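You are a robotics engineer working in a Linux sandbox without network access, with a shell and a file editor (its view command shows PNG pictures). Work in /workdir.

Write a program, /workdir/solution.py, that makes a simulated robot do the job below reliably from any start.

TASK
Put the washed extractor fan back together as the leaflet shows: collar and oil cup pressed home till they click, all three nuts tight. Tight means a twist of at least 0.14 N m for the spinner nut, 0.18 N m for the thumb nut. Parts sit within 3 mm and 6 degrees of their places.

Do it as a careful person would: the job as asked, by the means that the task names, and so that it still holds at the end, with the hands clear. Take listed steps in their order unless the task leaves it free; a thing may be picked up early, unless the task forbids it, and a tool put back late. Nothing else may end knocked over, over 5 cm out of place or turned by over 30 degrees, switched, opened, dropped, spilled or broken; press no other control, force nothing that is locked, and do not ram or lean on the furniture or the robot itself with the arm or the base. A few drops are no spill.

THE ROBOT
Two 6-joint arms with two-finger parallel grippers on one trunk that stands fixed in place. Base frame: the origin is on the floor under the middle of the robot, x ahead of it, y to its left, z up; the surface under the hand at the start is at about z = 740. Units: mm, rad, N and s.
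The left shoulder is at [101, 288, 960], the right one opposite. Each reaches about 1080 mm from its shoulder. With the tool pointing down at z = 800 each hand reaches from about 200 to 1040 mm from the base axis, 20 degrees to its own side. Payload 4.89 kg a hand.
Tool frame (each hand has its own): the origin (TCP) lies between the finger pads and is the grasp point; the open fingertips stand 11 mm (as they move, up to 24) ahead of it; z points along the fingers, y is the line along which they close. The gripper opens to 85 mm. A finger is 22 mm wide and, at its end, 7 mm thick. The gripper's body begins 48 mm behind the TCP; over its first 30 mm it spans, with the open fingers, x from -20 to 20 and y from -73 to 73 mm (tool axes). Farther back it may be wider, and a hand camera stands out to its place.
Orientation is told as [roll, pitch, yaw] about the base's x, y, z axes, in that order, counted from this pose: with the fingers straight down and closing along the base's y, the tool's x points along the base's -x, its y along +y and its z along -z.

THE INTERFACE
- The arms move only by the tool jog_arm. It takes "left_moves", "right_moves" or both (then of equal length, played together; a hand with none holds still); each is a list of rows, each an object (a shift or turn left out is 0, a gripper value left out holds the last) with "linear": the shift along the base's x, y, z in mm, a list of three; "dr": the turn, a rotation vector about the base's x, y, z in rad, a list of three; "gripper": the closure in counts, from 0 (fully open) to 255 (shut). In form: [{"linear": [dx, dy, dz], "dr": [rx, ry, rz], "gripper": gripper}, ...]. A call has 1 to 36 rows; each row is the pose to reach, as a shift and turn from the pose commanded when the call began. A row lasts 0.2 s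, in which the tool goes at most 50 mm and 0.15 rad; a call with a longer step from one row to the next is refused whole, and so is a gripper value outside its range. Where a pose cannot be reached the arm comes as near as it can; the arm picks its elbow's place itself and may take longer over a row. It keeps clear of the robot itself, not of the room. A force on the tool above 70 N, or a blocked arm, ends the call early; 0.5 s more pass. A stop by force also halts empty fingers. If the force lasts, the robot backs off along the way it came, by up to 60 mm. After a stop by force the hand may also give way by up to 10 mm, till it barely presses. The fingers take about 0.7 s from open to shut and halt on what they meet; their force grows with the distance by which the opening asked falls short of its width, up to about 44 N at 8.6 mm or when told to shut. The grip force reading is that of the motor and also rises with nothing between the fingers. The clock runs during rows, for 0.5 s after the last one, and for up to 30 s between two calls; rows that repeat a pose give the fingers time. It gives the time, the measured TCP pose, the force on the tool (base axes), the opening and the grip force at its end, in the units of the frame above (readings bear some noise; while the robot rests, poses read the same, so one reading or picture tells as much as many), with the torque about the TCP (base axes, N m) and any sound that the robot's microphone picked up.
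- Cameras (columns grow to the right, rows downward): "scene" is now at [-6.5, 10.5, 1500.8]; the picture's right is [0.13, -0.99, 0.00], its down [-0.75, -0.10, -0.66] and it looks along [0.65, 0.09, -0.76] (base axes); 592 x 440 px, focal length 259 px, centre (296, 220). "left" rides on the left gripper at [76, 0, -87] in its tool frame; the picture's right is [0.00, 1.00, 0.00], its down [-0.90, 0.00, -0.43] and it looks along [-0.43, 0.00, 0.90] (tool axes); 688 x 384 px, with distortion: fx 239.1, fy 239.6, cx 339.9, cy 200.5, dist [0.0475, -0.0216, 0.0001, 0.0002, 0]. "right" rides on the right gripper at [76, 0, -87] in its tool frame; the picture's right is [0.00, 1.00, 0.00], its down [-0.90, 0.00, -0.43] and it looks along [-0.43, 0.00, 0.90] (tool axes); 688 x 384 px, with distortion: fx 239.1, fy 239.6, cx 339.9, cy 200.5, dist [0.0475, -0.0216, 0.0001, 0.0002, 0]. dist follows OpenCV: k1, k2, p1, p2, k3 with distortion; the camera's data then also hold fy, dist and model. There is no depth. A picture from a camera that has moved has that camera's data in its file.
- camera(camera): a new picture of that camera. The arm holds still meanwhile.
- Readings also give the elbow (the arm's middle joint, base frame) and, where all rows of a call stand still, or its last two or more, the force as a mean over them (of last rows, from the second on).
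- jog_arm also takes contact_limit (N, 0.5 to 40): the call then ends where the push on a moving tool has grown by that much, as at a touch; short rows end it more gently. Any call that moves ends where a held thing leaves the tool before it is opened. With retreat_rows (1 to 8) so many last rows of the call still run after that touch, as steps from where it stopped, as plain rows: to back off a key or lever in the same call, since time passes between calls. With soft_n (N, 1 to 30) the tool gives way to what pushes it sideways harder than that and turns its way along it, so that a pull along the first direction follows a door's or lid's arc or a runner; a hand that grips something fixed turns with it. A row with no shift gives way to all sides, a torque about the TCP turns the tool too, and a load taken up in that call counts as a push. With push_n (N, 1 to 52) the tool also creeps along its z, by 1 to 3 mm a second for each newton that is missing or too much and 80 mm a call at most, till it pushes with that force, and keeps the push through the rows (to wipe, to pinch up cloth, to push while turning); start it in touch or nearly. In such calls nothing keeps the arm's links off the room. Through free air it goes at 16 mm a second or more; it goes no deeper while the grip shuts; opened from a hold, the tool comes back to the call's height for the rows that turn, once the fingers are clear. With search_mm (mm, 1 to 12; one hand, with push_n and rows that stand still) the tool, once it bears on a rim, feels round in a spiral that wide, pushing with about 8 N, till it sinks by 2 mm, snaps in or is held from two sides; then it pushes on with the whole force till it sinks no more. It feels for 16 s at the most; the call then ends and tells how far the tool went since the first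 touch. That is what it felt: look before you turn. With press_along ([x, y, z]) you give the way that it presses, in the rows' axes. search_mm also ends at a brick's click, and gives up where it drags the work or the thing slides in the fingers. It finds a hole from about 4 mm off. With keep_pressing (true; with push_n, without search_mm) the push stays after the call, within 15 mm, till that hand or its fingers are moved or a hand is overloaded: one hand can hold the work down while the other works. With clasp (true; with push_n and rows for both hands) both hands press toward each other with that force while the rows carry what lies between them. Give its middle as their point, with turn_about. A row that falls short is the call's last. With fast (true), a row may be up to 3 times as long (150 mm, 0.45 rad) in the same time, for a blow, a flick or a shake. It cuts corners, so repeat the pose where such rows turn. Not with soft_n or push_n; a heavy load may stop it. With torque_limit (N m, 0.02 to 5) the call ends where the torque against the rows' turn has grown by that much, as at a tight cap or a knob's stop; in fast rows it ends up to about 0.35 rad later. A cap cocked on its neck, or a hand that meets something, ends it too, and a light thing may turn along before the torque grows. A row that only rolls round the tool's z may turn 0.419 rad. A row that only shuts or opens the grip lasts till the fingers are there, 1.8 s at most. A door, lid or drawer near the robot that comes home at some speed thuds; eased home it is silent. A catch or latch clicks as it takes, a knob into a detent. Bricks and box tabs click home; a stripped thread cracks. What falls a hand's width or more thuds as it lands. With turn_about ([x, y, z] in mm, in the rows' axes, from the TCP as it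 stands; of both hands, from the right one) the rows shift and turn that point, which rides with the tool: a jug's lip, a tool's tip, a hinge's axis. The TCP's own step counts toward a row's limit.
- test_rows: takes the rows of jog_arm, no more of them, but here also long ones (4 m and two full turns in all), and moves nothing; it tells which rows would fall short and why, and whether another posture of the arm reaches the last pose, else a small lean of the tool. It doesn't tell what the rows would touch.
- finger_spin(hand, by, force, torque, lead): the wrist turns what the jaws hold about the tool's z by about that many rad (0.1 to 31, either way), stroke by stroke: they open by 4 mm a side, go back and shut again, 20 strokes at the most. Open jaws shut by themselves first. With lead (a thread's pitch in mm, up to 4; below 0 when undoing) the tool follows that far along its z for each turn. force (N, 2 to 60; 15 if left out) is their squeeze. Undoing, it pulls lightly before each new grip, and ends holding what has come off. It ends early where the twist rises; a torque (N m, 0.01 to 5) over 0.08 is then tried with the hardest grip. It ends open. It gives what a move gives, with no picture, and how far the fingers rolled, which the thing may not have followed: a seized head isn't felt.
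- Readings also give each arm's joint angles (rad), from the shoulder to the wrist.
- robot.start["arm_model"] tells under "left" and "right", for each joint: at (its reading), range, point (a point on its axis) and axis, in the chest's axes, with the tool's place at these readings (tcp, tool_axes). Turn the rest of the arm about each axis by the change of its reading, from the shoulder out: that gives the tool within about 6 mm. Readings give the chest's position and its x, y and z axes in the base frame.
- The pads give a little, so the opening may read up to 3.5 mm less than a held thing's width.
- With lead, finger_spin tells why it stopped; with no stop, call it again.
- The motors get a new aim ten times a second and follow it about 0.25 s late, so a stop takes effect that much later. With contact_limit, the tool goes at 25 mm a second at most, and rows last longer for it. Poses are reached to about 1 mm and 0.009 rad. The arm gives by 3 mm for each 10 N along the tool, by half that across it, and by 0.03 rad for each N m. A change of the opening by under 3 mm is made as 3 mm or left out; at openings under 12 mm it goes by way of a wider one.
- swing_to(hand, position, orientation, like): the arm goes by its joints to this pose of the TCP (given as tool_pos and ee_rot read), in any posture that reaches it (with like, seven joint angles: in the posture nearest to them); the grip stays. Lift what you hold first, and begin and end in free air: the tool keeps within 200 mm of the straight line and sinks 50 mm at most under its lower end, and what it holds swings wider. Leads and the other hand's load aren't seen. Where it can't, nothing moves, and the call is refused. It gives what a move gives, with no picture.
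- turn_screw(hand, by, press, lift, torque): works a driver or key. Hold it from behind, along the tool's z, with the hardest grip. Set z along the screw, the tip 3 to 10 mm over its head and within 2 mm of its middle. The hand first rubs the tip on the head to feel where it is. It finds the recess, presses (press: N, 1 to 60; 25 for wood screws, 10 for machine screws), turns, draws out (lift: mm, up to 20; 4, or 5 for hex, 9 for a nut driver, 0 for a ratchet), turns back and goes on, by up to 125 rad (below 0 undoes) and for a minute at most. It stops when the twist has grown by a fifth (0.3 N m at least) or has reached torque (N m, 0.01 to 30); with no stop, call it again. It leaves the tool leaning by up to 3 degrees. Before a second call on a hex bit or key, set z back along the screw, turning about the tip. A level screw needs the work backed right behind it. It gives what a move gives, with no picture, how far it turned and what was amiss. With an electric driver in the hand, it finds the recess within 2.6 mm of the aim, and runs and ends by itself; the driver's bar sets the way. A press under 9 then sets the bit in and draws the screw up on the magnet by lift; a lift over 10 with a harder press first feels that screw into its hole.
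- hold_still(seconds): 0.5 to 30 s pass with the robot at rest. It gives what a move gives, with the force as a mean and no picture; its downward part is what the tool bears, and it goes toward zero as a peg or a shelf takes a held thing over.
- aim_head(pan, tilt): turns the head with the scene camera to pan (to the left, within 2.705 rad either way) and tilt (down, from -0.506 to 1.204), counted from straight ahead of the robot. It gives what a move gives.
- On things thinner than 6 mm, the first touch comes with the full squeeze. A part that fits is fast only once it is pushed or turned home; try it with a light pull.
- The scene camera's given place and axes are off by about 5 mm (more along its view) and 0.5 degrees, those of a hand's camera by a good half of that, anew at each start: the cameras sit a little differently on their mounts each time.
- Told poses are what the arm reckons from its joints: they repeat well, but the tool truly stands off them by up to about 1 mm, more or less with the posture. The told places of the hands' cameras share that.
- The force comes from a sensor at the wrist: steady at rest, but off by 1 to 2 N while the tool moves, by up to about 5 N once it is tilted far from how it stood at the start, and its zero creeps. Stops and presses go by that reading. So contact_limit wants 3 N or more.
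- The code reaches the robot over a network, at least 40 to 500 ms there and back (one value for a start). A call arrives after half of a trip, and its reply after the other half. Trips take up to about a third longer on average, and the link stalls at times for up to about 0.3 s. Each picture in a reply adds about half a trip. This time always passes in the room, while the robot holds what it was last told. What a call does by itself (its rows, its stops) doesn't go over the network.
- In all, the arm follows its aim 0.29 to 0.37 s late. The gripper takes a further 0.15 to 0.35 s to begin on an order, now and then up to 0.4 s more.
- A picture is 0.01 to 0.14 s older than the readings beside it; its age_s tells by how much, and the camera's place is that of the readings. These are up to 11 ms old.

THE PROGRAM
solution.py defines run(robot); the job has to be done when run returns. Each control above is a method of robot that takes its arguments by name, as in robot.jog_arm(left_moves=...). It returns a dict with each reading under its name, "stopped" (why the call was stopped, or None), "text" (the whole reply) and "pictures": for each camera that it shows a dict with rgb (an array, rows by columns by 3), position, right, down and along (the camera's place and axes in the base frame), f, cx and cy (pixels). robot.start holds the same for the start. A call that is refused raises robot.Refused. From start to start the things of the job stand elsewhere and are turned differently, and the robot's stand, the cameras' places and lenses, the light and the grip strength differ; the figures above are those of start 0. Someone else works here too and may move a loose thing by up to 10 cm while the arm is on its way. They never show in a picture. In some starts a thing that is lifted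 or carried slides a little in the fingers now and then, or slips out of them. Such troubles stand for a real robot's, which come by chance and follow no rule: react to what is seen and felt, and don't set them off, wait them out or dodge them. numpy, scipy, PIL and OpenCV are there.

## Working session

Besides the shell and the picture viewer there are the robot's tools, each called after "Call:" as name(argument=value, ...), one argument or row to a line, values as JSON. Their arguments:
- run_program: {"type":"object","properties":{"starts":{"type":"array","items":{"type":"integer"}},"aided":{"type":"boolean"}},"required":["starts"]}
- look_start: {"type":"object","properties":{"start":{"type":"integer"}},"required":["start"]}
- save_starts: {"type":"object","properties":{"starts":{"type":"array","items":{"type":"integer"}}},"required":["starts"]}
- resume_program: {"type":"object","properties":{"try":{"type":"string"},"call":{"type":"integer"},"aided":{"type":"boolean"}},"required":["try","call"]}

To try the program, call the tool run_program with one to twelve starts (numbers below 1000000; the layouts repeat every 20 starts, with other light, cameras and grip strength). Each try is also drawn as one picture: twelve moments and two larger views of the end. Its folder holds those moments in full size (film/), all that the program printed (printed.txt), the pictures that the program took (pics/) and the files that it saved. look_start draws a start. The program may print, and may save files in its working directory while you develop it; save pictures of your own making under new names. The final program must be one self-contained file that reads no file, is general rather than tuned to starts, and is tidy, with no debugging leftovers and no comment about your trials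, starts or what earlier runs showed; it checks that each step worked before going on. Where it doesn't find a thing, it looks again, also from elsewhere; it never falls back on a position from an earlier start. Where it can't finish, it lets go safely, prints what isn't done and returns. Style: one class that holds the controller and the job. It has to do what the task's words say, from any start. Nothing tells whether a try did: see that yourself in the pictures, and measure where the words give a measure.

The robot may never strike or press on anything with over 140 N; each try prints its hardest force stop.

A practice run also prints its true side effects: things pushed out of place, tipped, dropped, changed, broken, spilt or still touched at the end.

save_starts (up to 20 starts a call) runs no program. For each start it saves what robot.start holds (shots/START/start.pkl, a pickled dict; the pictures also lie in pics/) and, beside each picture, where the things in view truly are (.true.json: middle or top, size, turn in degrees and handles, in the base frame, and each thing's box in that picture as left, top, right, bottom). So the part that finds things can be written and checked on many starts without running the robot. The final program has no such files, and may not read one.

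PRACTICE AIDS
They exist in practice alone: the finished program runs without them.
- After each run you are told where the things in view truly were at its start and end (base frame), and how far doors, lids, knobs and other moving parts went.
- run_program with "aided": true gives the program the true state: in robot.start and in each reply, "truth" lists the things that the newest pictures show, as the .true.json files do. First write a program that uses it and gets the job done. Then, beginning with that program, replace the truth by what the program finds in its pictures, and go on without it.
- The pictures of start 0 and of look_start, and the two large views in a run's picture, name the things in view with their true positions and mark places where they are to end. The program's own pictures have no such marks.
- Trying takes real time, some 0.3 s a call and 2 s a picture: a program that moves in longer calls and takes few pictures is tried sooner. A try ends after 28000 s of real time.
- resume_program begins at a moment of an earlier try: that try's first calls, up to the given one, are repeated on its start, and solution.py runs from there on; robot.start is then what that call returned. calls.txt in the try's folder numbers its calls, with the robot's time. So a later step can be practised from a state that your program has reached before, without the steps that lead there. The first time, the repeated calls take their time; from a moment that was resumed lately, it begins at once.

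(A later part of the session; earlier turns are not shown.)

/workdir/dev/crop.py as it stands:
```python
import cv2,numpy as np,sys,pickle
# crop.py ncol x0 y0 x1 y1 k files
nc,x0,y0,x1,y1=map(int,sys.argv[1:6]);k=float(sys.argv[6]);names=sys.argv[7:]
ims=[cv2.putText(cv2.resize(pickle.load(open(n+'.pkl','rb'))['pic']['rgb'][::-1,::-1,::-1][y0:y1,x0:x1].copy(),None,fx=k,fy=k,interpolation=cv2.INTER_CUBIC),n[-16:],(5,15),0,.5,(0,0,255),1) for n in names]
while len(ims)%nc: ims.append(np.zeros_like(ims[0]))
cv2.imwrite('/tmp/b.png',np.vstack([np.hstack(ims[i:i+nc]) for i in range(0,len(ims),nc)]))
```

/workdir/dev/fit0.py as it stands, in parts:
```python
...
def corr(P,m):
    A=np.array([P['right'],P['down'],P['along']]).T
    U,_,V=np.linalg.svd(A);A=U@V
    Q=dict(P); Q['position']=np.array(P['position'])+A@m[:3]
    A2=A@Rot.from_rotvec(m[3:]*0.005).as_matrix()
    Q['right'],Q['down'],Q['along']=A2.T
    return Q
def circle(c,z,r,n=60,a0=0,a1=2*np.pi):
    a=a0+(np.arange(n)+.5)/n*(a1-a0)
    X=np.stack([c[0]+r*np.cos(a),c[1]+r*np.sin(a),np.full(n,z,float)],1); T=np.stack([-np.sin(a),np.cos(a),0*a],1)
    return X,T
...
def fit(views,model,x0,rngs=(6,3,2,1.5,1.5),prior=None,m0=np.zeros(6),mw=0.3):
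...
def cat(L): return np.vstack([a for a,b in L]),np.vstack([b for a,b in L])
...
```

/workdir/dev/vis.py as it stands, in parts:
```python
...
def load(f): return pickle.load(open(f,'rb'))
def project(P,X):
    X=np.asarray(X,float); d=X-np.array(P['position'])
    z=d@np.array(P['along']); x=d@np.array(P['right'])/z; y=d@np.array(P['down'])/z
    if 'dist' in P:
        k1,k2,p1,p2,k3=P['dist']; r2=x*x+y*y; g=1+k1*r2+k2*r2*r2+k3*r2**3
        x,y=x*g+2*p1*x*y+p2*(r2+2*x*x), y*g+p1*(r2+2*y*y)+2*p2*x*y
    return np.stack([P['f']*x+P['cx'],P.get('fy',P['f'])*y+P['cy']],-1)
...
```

View /tmp/c.png

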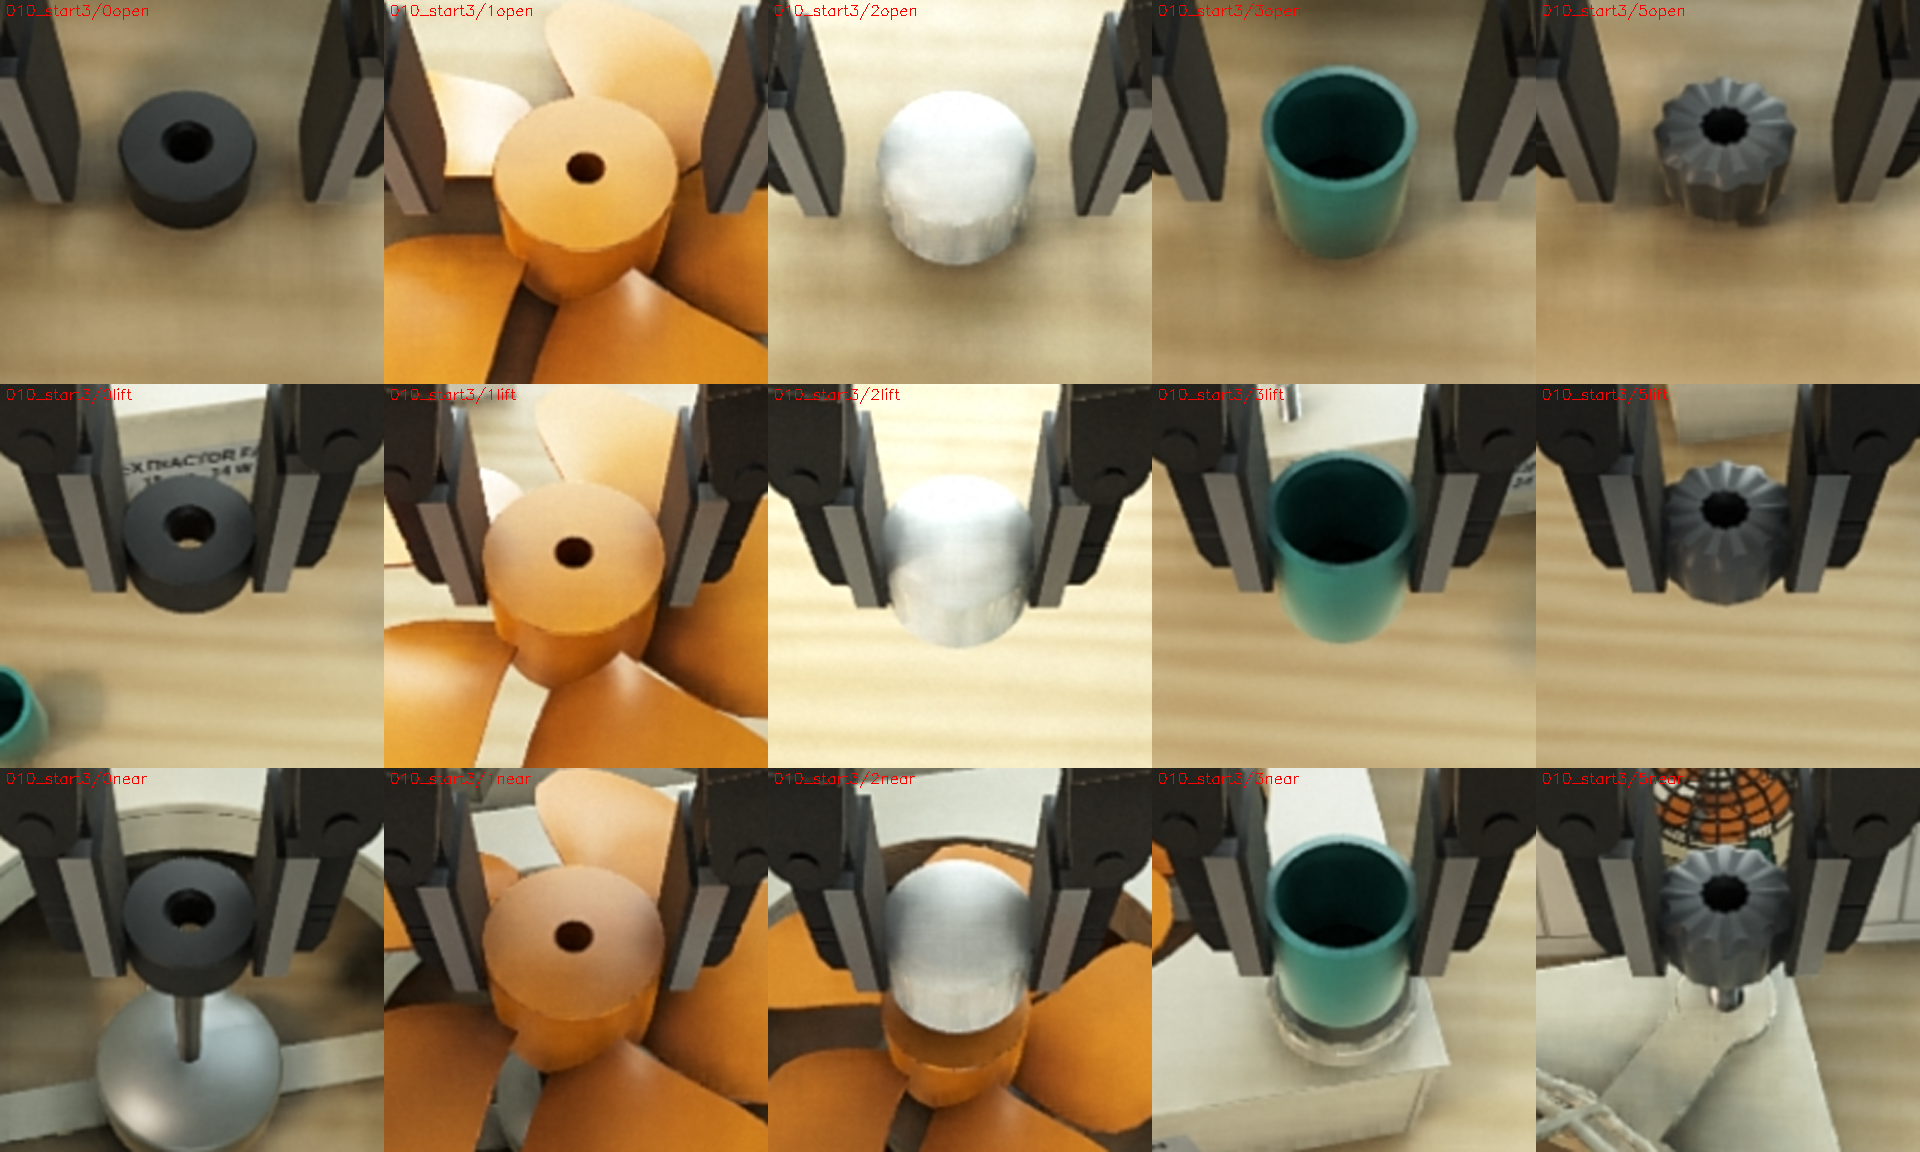

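View /tmp/b.png

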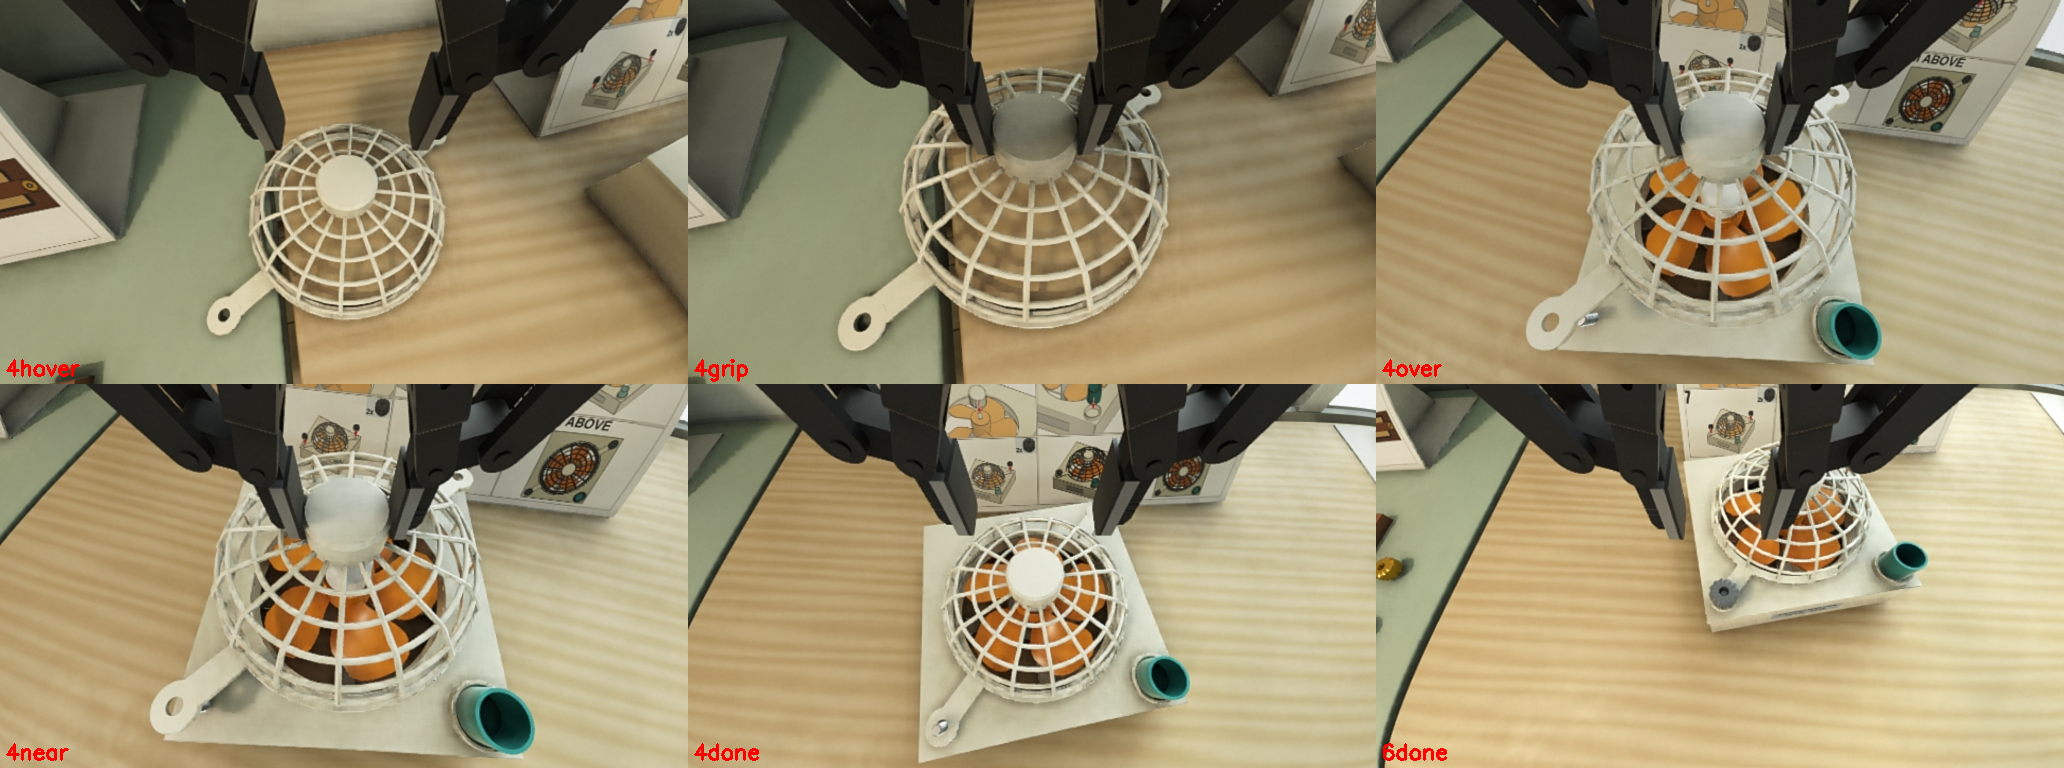

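```bash
cd /workdir/dev; cat > st1.py <<'E'
from fit0 import *
import glob,collections
S=collections.defaultdict(list)
spec={'shaft collar':(752,7,12),'thumb nut':(760,6,11),'spinner nut':(763,0,13),'oil cup':(770,0,14),'fan propeller':(756,25,55),'fan guard':(807,0,18),'fan frame':(800,84,104)}
for d in sorted(glob.glob('../runs/009*')):
    T=load(d+'/truth.pk')
    for f in glob.glob(d+'/*.pkl'):
        P=load(f)['pic'];L=np.log(P['rgb']+8.)
        g=np.stack(np.meshgrid(np.arange(300,800,10),np.arange(-400,400,10),[740]),-1).reshape(-1,3);u=project(P,g)
        def samp(X):
            u=project(P,X);z=(X-P['position'])@P['along'];ok=(u[:,0]>2)&(u[:,0]<685)&(u[:,1]>2)&(u[:,1]<238)&(z>0)&(np.abs((X-P['position'])@P['right'])/z<1.5)
            return L[u[ok,1].astype(int),u[ok,0].astype(int)],ok.mean()
        W=np.median(samp(g)[0],0)
        for t in T:
            if t['name'] in spec:
                z,a,b=spec[t['name']];c=t['centre']
                s,k=samp(np.vstack([circle(c,z,r,24)[0] for r in np.linspace(a,b,4)]))
                if k<1 or not any(q['centre']==c for q in load(f)['truth']): continue
                v=np.median(s,0)-W
                S[t['name'],f.split('/')[-1][0]=='s' and f[-6] in 'LR'].append([v.mean(),v[0]-v[2],v[1]-v[0],v[2]])
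        S['wood',0].append([W.mean(),W[0]-W[2],W[1]-W[0],W[2]])
for k in sorted(S): print(k,len(S[k]),*[np.percentile(np.array(S[k])[:,i],[0,5,50,95,100]).round(2) for i in range(4)])
E
python st1.py
```

```text
('fan frame', True) 6 [0.21 0.21 0.24 0.29 0.29] [-0.32 -0.31 -0.28 -0.25 -0.24] [0.09 0.09 0.11 0.12 0.13] [0.35 0.36 0.39 0.44 0.45]
('fan guard', False) 11 [0.24 0.24 0.36 0.43 0.43] [-0.37 -0.32 -0.26 -0.19 -0.18] [0.04 0.04 0.09 0.1  0.1 ] [0.34 0.37 0.49 0.58 0.58]
('fan guard', True) 13 [0.21 0.21 0.28 0.34 0.35] [-0.29 -0.28 -0.26 -0.21 -0.2 ] [0.06 0.06 0.08 0.11 0.12] [0.33 0.33 0.42 0.49 0.51]
('fan propeller', False) 5 [-0.34 -0.33 -0.25 -0.19 -0.17] [0.71 0.74 0.85 0.91 0.93] [-0.32 -0.31 -0.22 -0.12 -0.11] [-0.87 -0.85 -0.77 -0.62 -0.6 ]
('fan propeller', True) 13 [-0.46 -0.46 -0.32 -0.16 -0.16] [0.69 0.72 0.9  1.   1.  ] [-0.32 -0.32 -0.27 -0.18 -0.18] [-1.03 -1.03 -0.8  -0.6  -0.58]
('oil cup', False) 36 [-2.24 -2.17 -1.91 -1.49 -1.4 ] [-1.44 -1.38 -1.21 -1.   -0.99] [0.83 0.86 1.03 1.17 1.25] [-1.82 -1.72 -1.47 -1.01 -0.87]
('oil cup', True) 20 [-1.99 -1.98 -1.69 -1.4  -1.24] [-1.34 -1.3  -1.08 -0.61 -0.6 ] [0.39 0.41 0.93 1.14 1.17] [-1.64 -1.57 -1.26 -0.96 -0.9 ]
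('shaft collar', False) 33 [-1.15 -1.09 -0.88 -0.64 -0.59] [-0.48 -0.45 -0.37 -0.25 -0.15] [0.   0.07 0.14 0.18 0.19] [-0.99 -0.93 -0.67 -0.46 -0.37]
('shaft collar', True) 20 [-1.14 -1.11 -0.9  -0.62 -0.57] [-0.44 -0.42 -0.35 -0.24 -0.17] [0.03 0.07 0.14 0.18 0.19] [-0.99 -0.95 -0.75 -0.43 -0.39]
('spinner nut', False) 32 [0.13 0.2  0.3  0.4  0.43] [-0.38 -0.38 -0.32 -0.24 -0.19] [0.04 0.06 0.11 0.13 0.14] [0.31 0.34 0.48 0.61 0.62]
('spinner nut', True) 16 [0.17 0.23 0.32 0.45 0.46] [-0.4  -0.39 -0.31 -0.27 -0.26] [0.07 0.07 0.09 0.14 0.14] [0.36 0.42 0.49 0.66 0.68]
('thumb nut', False) 77 [-0.94 -0.75 -0.46 -0.34 -0.18] [-0.49 -0.44 -0.36 -0.27 -0.24] [0.05 0.08 0.14 0.17 0.21] [-0.79 -0.57 -0.27 -0.14 -0.02]
('thumb nut', True) 41 [-0.68 -0.6  -0.47 -0.03  0.25] [-0.42 -0.41 -0.31 -0.2  -0.04] [0.01 0.07 0.11 0.16 0.17] [-0.49 -0.4  -0.32 -0.01  0.38]
('wood', 0) 153 [4.77 4.9  5.14 5.35 5.44] [0.12 0.18 0.36 0.46 0.51] [-0.2  -0.17 -0.1  -0.03  0.  ] [4.56 4.67 4.93 5.17 5.27]
```

```bash
cd /workdir/dev; cat > gg.py <<'E'
from fit0 import *
# radial (r,z) occupancy of the guard from several views with the rough pose
ims=[]
import glob
acc=0
for d,names in (('../runs/010_start3',['4hover','4grip']),):
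    pass
V=[load(f'../runs/003_start0/g{i}.pkl')['pic'] for i in range(8)]
m=load('m1.pkl');print(m)
E
python gg.py; cat m2.py | head -40; python crop.py 2 130 50 500 370 2.6 ../runs/010_start3/4grip ../runs/010_start7/4near
```

```text
[ -1.92834577   0.50483201  -0.17267407  -0.53860322  -0.57807134  -0.59989826 646.47631208 122.97771119 -96.64431431 801.08530616 110.16892464  78.02640811   0.        ]
from fit0 import *
V=[viatcp(load(f'../runs/003_start0/f{i}.pkl'),'right') for i in range(9)]
def model(x,P):
    cx,cy,yaw,z,h,r=x
    L=[]
    for k in range(4):
        R=Rot.from_euler('z',k*np.pi/2).as_matrix();L.append(line(R@[h,-100,z],R@[h,100,z],30))
    L.append(circle((0,0),z,r,80))
    X,T=cat(L);R=Rot.from_euler('z',np.radians(yaw)).as_matrix()
    return X@R.T+[cx,cy,0],T@R.T
x,obs=fit(V,model,[647,122,-97,800,110,77.5])
mr=x[:6]
G=[viatcp(load(f'../runs/003_start0/g{i}.pkl'),'left') for i in range(8)]
def gm(x,P):
    cx,cy,yaw,zk,rk,zl,d,rl,rh=x
    e=np.array([np.cos(np.radians(yaw)),np.sin(np.radians(yaw))]);c=np.array([cx,cy])
    return cat([circle(c,zk,rk,60),circle(c+d*e,zl,rl,20,np.radians(yaw)-1.8,np.radians(yaw)+1.8),circle(c-d*e,zl,rl,20,np.radians(yaw)+np.pi-1.8,np.radians(yaw)+np.pi+1.8),circle(c+d*e,zl,rh,16),circle(c-d*e,zl,rh,16)])
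x,obs=fit(G,gm,[757,420,152,808,21,744,127.3,12,4.5],rngs=(4,3,2,2,1.5))
ims=[]
for z,half in ((808,40),(744,145)):
    ims.append(np.hstack([grid(ortho(corr(G[i],x[:6]),x[6:8],z,half,half/240,np.radians(x[8])),half,half/240,10) for i in (0,1,3,5)]))
ims.append(np.hstack([draw(corr(G[i],x[:6]),gm(x[6:],0)[0],2,([757,420,770],120)) for i in (0,1,3,5)]))
save('/tmp/a.png',np.vstack(ims))
for n,c,z,r,rh in (('prop',(674,-232),772,19,4),('prop2',(674,-232),772,19,4),('collar',(673,-85),752,14,4.5),('spin',(546,-89),765,16,0),('cup',(434,109),770,15,13),('thumb',(480,244),760,13,4)):
    P=corr(viatcp(load(f'../runs/002_start0/{n}.pkl'),'right'),mr)
    print(n)
    fit([P],lambda x,P:cat([circle(x[:2],z,x[2])]+([circle(x[:2],z,x[3],20)] if rh else [])),[*c,r,rh],rngs=(3,1.5),mw=100)
```

View /tmp/b.png

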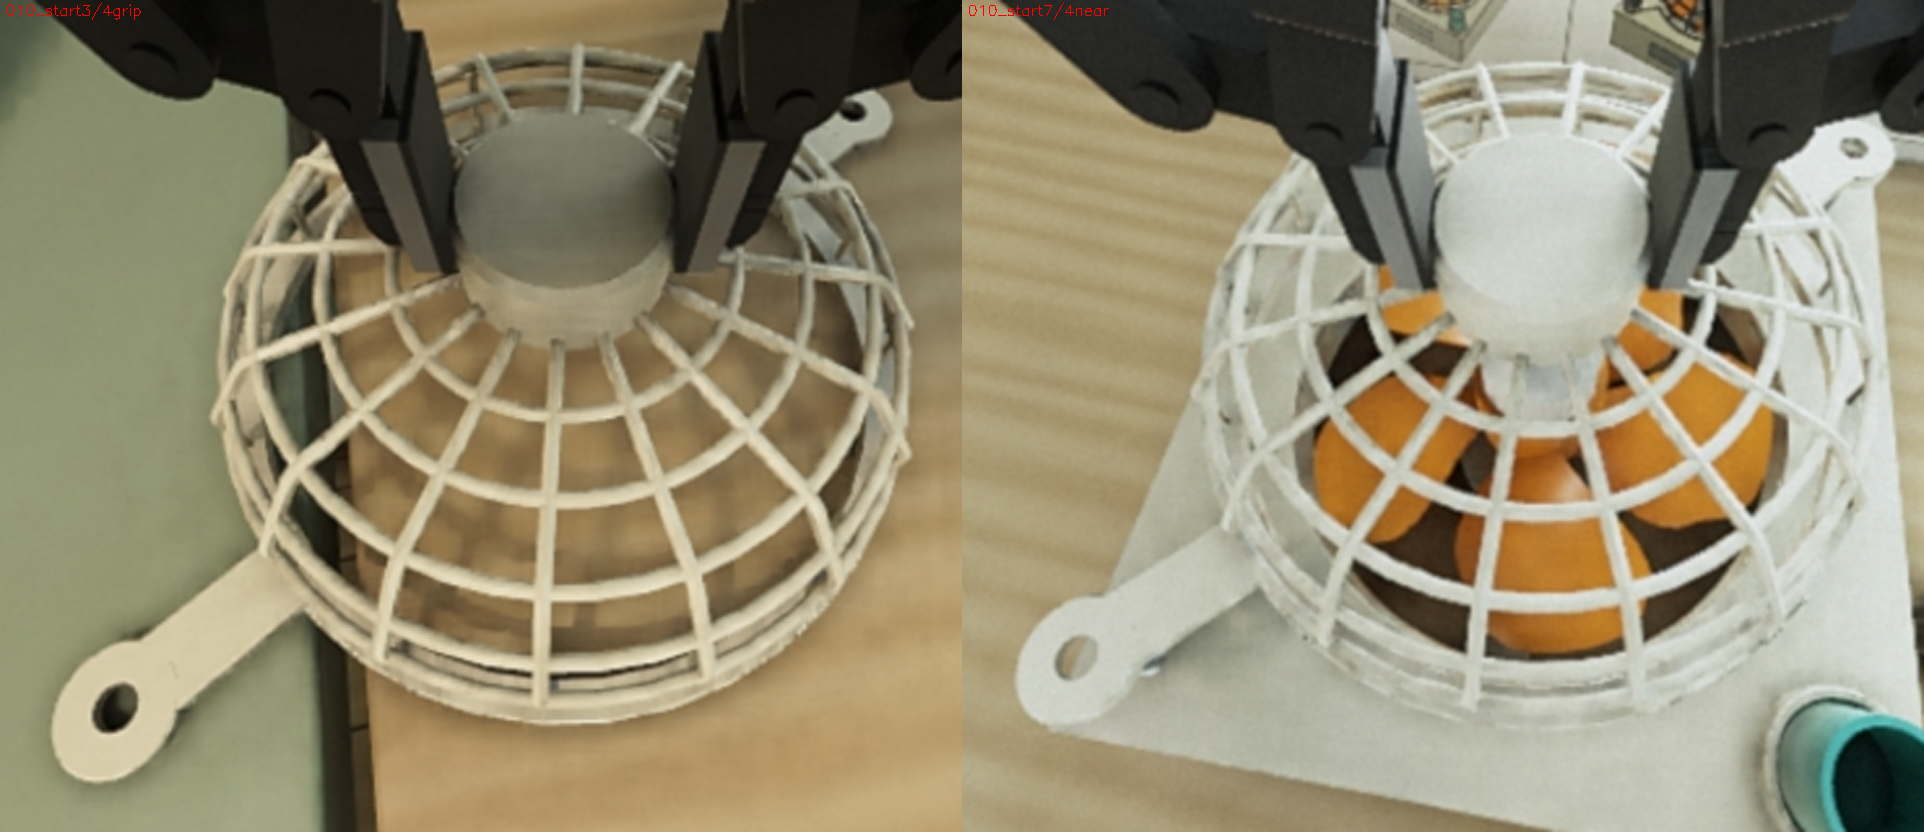

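```bash
cd /workdir/dev; cat > gg.py <<'E'
from fit0 import *
import io,contextlib
G=[load(f'../runs/003_start0/g{i}.pkl')['pic'] for i in range(8)]
def gm(x,P):
    cx,cy,yaw,zk,rk,rl,rh=x;d=127.3;zl=744
    e=np.array([np.cos(np.radians(yaw)),np.sin(np.radians(yaw))]);c=np.array([cx,cy])
    return cat([circle(c,zk,rk,60),circle(c+d*e,zl,rl,20,np.radians(yaw)-1.8,np.radians(yaw)+1.8),circle(c-d*e,zl,rl,20,np.radians(yaw)+np.pi-1.8,np.radians(yaw)+np.pi+1.8),circle(c+d*e,zl,rh,16),circle(c-d*e,zl,rh,16)])
x,obs=fit(G,gm,[757,420,152,808,21,12,4.5],rngs=(4,3,2,2,1.5))
r,z=np.meshgrid(np.arange(0,100,.25),np.arange(815,735,-.25))
out=[]
for off in (0,11.25):
    acc=0;n=0
    for P in G:
        Q=corr(P,x[:6]);B=np.log(P['rgb'][...,2]+8.).astype(np.float32);B=cv2.GaussianBlur(B,(0,0),.8)-cv2.GaussianBlur(B,(0,0),2.5);B=np.clip(B,-.1,.1)
        for k in range(16):
            a=np.radians(x[8]+off+22.5*k);u=(project(Q,np.stack([x[6]+r*np.cos(a),x[7]+r*np.sin(a),z],-1))-.5).astype(np.float32)
            ok=(u[...,1]<245)&(u[...,1]>0);acc=acc+cv2.remap(B,u[...,0],u[...,1],1)*ok;n=n+ok
    m=acc/np.maximum(n,1);out.append(m)
    if off:
        from scipy.ndimage import maximum_filter
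        for i,j in zip(*np.where((m==maximum_filter(m,21))&(m>.02))): print(r[i,j],z[i,j],m[i,j].round(3))
    else: print([(r[0,j],z[m[:,j].argmax(),0]) for j in range(88,350,16)])
cv2.imwrite('/tmp/a.png',cv2.resize(np.clip(128+np.hstack(out)*1400,0,255),None,fx=1.5,fy=1.5))
E
python gg.py
```

```text
4 902 0.344 [ -3.47  -0.87   2.21  -0.15   0.15   0.12 756.22 420.4  151.99 806.24  21.75  12.39   3.57]
3 1027 0.206 [ -2.93  -0.86   3.03   0.05  -0.54  -0.53 756.15 420.3  152.14 805.76  21.95  12.81   4.02]
2 1040 0.194 [ -3.02  -0.85   3.09   0.05  -0.47  -0.76 756.17 420.3  152.21 805.73  21.93  12.81   4.02]
2 1040 0.194 [ -3.02  -0.86   3.09   0.04  -0.47  -0.77 756.17 420.3  152.21 805.72  21.93  12.81   4.02]
1.5 1041 0.188 [ -2.99  -0.81   3.13   0.06  -0.49  -0.74 756.18 420.3  152.2  805.73  21.92  12.79   4.01]
[(np.float64(22.0), np.float64(793.5)), (np.float64(26.0), np.float64(792.0)), (np.float64(30.0), np.float64(790.75)), (np.float64(34.0), np.float64(790.75)), (np.float64(38.0), np.float64(789.75)), (np.float64(42.0), np.float64(788.75)), (np.float64(46.0), np.float64(788.25)), (np.float64(50.0), np.float64(788.0)), (np.float64(54.0), np.float64(786.5)), (np.float64(58.0), np.float64(786.25)), (np.float64(62.0), np.float64(785.75)), (np.float64(66.0), np.float64(784.0)), (np.float64(70.0), np.float64(781.75)), (np.float64(74.0), np.float64(777.5)), (np.float64(78.0), np.float64(772.0)), (np.float64(82.0), np.float64(766.25)), (np.float64(86.0), np.float64(738.5))]
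15.0 815.0 0.027
19.5 814.75 0.029
45.0 812.75 0.026
58.25 809.75 0.028
33.75 808.25 0.026
48.25 806.5 0.035
54.75 806.25 0.03
20.25 805.5 0.079
40.25 804.25 0.041
33.75 803.75 0.025
69.0 803.75 0.028
91.75 801.75 0.025
89.5 798.25 0.025
21.0 790.25 0.042
36.0 790.0 0.095
50.75 787.75 0.096
65.75 784.5 0.098
32.5 776.25 0.024
66.25 775.0 0.026
76.75 774.25 0.081
39.5 771.0 0.04
88.0 770.75 0.024
46.25 766.25 0.032
0.0 765.25 0.034
54.5 762.25 0.031
83.75 757.75 0.066
58.75 756.75 0.022
74.25 753.75 0.03
5.25 751.0 0.021
23.0 747.25 0.023
41.5 746.5 0.021
0.0 745.0 0.053
87.0 743.0 0.072[ WARN:0@3.361] global loadsave.cpp:1063 imwrite_ Unsupported depth image for selected encoder is fallbacked to CV_8U.
```

View /tmp/a.png

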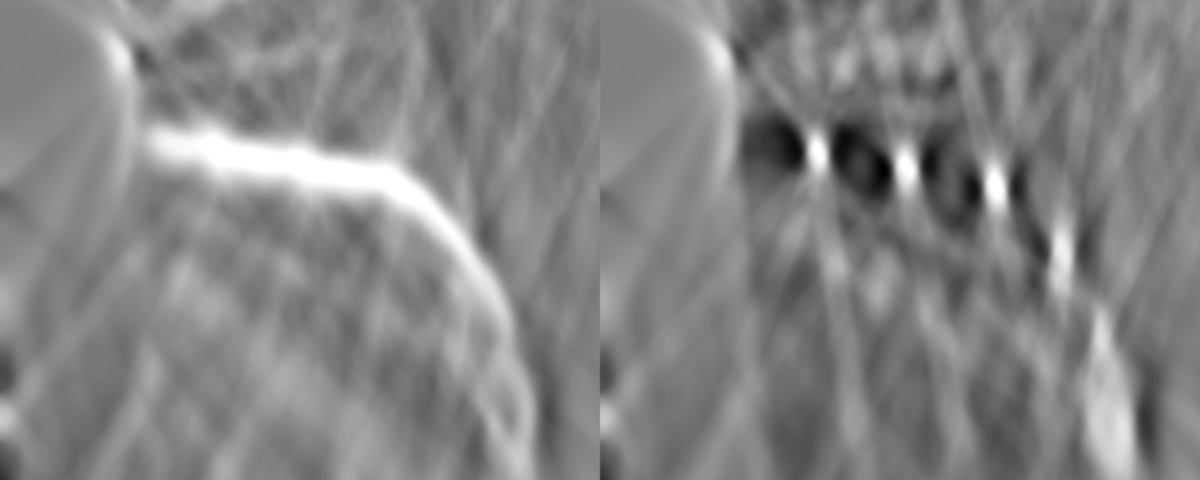

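```bash
cd /workdir/dev; cat > st2.py <<'E'
from fit0 import *
import glob
for s in (0,1,2,3,5,8,14,18):
    S=load(f'../shots/{s}/start.pkl');o=[]
    for h in ('left','right'):
        P=S['pictures'][h];R=Rot.from_euler('xyz',S[h+'_ee_rot']).as_matrix()@np.diag([-1,1,-1])
        o+=[(R.T@(np.array(P['position'])-S[h+'_tool_pos'])).round(1),(R.T@P['along']).round(3),P['f'],P['cx'],P['cy']]
    print(s,*o)
print([k for k in P if k!='rgb'],P['position'],P['right'])
for s in (2,14):
  for n in ('sL0','sL1','Fl0','Fl1','Fl2','sR0','sR1','Fr0','Fr1','Fr2','cup0','collar0'):
    d=load(f'../runs/009_start{s}/{n}.pkl');P=d['pic'];h=d['hand'];p,r=d['pose'][h];R=Rot.from_euler('xyz',r).as_matrix()@np.diag([-1,1,-1])
    print(s,n,h,p,(np.array(P['position'])-R@[76,0,-87]-p).round(1),(R.T@P['along']).round(3))
E
python st2.py
```

```text
0 [ 76.3   0.4 -86.9] [-0.43   0.001  0.903] 239.1 339.9 200.5 [ 76.6   0.9 -87. ] [-0.43   0.001  0.903] 239.1 339.9 200.5
1 [ 76.9   0.  -87.1] [-0.43  -0.001  0.903] 239.1 339.9 200.5 [ 77.5   0.2 -87. ] [-0.431 -0.     0.902] 239.1 339.9 200.5
2 [ 76.1  -0.3 -87.1] [-0.431 -0.     0.902] 239.1 339.9 200.5 [ 75.4  -0.9 -87.1] [-0.431  0.001  0.902] 239.1 339.9 200.5
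3 [ 76.    0.2 -86.9] [-0.43   0.001  0.903] 239.1 339.9 200.5 [ 75.3   0.5 -86.8] [-0.43   0.001  0.903] 239.1 339.9 200.5
5 [ 76.2   0.5 -87. ] [-0.431  0.001  0.902] 239.1 339.9 200.5 [ 75.6   0.2 -87.1] [-0.431  0.002  0.902] 239.1 339.9 200.5
8 [ 76.2  -0.3 -86.8] [-0.431 -0.002  0.903] 239.1 339.9 200.5 [ 77.   -1.  -87.2] [-0.431 -0.002  0.902] 239.1 339.9 200.5
14 [ 76.5   0.5 -87.2] [-0.429  0.001  0.903] 239.1 339.9 200.5 [ 77.    1.3 -87. ] [-0.431  0.     0.902] 239.1 339.9 200.5
18 [ 76.    0.3 -86.9] [-0.43  -0.002  0.903] 239.1 339.9 200.5 [ 75.7   1.3 -86.9] [-0.43   0.001  0.903] 239.1 339.9 200.5
['position', 'right', 'down', 'along', 'f', 'cx', 'cy', 'fy', 'dist', 'model', 'age_s'] [ 448.5 -381.9 1195.8] [ 0.0014  1.     -0.0014]
2 sL0 left [420.1, 229.9, 1080.0] [ 0.  -0.3 -0.3] [-0.432  0.     0.902]
2 sL1 left [680.1, 230.5, 1080.1] [ 0.3 -0.4 -0.2] [-0.432  0.     0.902]
2 Fl0 left [584.8, 117.2, 950.1] [-0.1  0.1 -0.2] [-0.431  0.001  0.902]
2 Fl1 left [571.1, 94.8, 950.1] [ 0.  -0.3  0.1] [-0.431 -0.001  0.902]
2 Fl2 left [585.2, 72.5, 949.7] [-0.  -0.5  0.4] [-0.429 -0.001  0.903]
2 sR0 right [420.2, -230.0, 1080.1] [ 0.3 -0.9 -0.2] [-0.431 -0.001  0.902]
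2 sR1 right [680.5, -230.0, 1080.0] [ 0.  -1.2  0.1] [-0.433  0.001  0.902]
2 Fr0 right [584.9, 117.5, 950.5] [ 0.5 -0.6 -0.3] [-0.431  0.     0.902]
2 Fr1 right [571.1, 95.5, 949.8] [ 0.2 -1.1 -0.1] [-0.432 -0.001  0.902]
2 Fr2 right [584.8, 72.2, 950.5] [ 0.5 -1.1 -0.3] [-0.431 -0.001  0.903]
2 cup0 right [403.6, -273.7, 849.8] [ 0.6 -0.7 -0.1] [-0.432 -0.001  0.902]
2 collar0 right [757.9, -28.7, 850.2] [ 0.8 -0.9 -0.2] [-0.43  -0.     0.903]
14 sL0 left [419.7, 230.0, 1080.2] [-0.5  0.2 -0.3] [-0.431  0.     0.902]
14 sL1 left [680.0, 230.5, 1080.0] [-0.5  0.1  0.3] [-0.429  0.     0.903]
14 Fl0 left [672.8, 109.4, 949.9] [-0.8  0.5 -0.1] [-0.43   0.002  0.903]
14 Fl1 left [658.7, 86.9, 949.8] [-0.7  0.2  0. ] [-0.43   0.001  0.903]
14 Fl2 left [672.1, 64.8, 950.4] [-0.3  0.1  0.1] [-0.43  -0.001  0.903]
14 sR0 right [419.5, -229.9, 1079.8] [-0.8  1.3  0.2] [-0.43  -0.     0.903]
14 sR1 right [679.9, -230.0, 1080.1] [-0.8  1.2 -0.1] [-0.431  0.001  0.902]
14 Fr0 right [672.3, 109.4, 949.8] [-0.5  1.4  0.3] [-0.429  0.001  0.903]
14 Fr1 right [659.1, 87.3, 949.7] [-0.9  1.5 -0.1] [-0.431  0.001  0.902]
14 Fr2 right [673.3, 64.7, 950.3] [-1.2  0.8 -0.1] [-0.43  -0.     0.903]
14 cup0 left [535.6, 230.4, 849.9] [-0.5  0.4  0.2] [-0.431  0.001  0.902]
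14 collar0 right [861.9, -9.3, 849.7] [-1.2  1.2 -0. ] [-0.43   0.     0.903]
```

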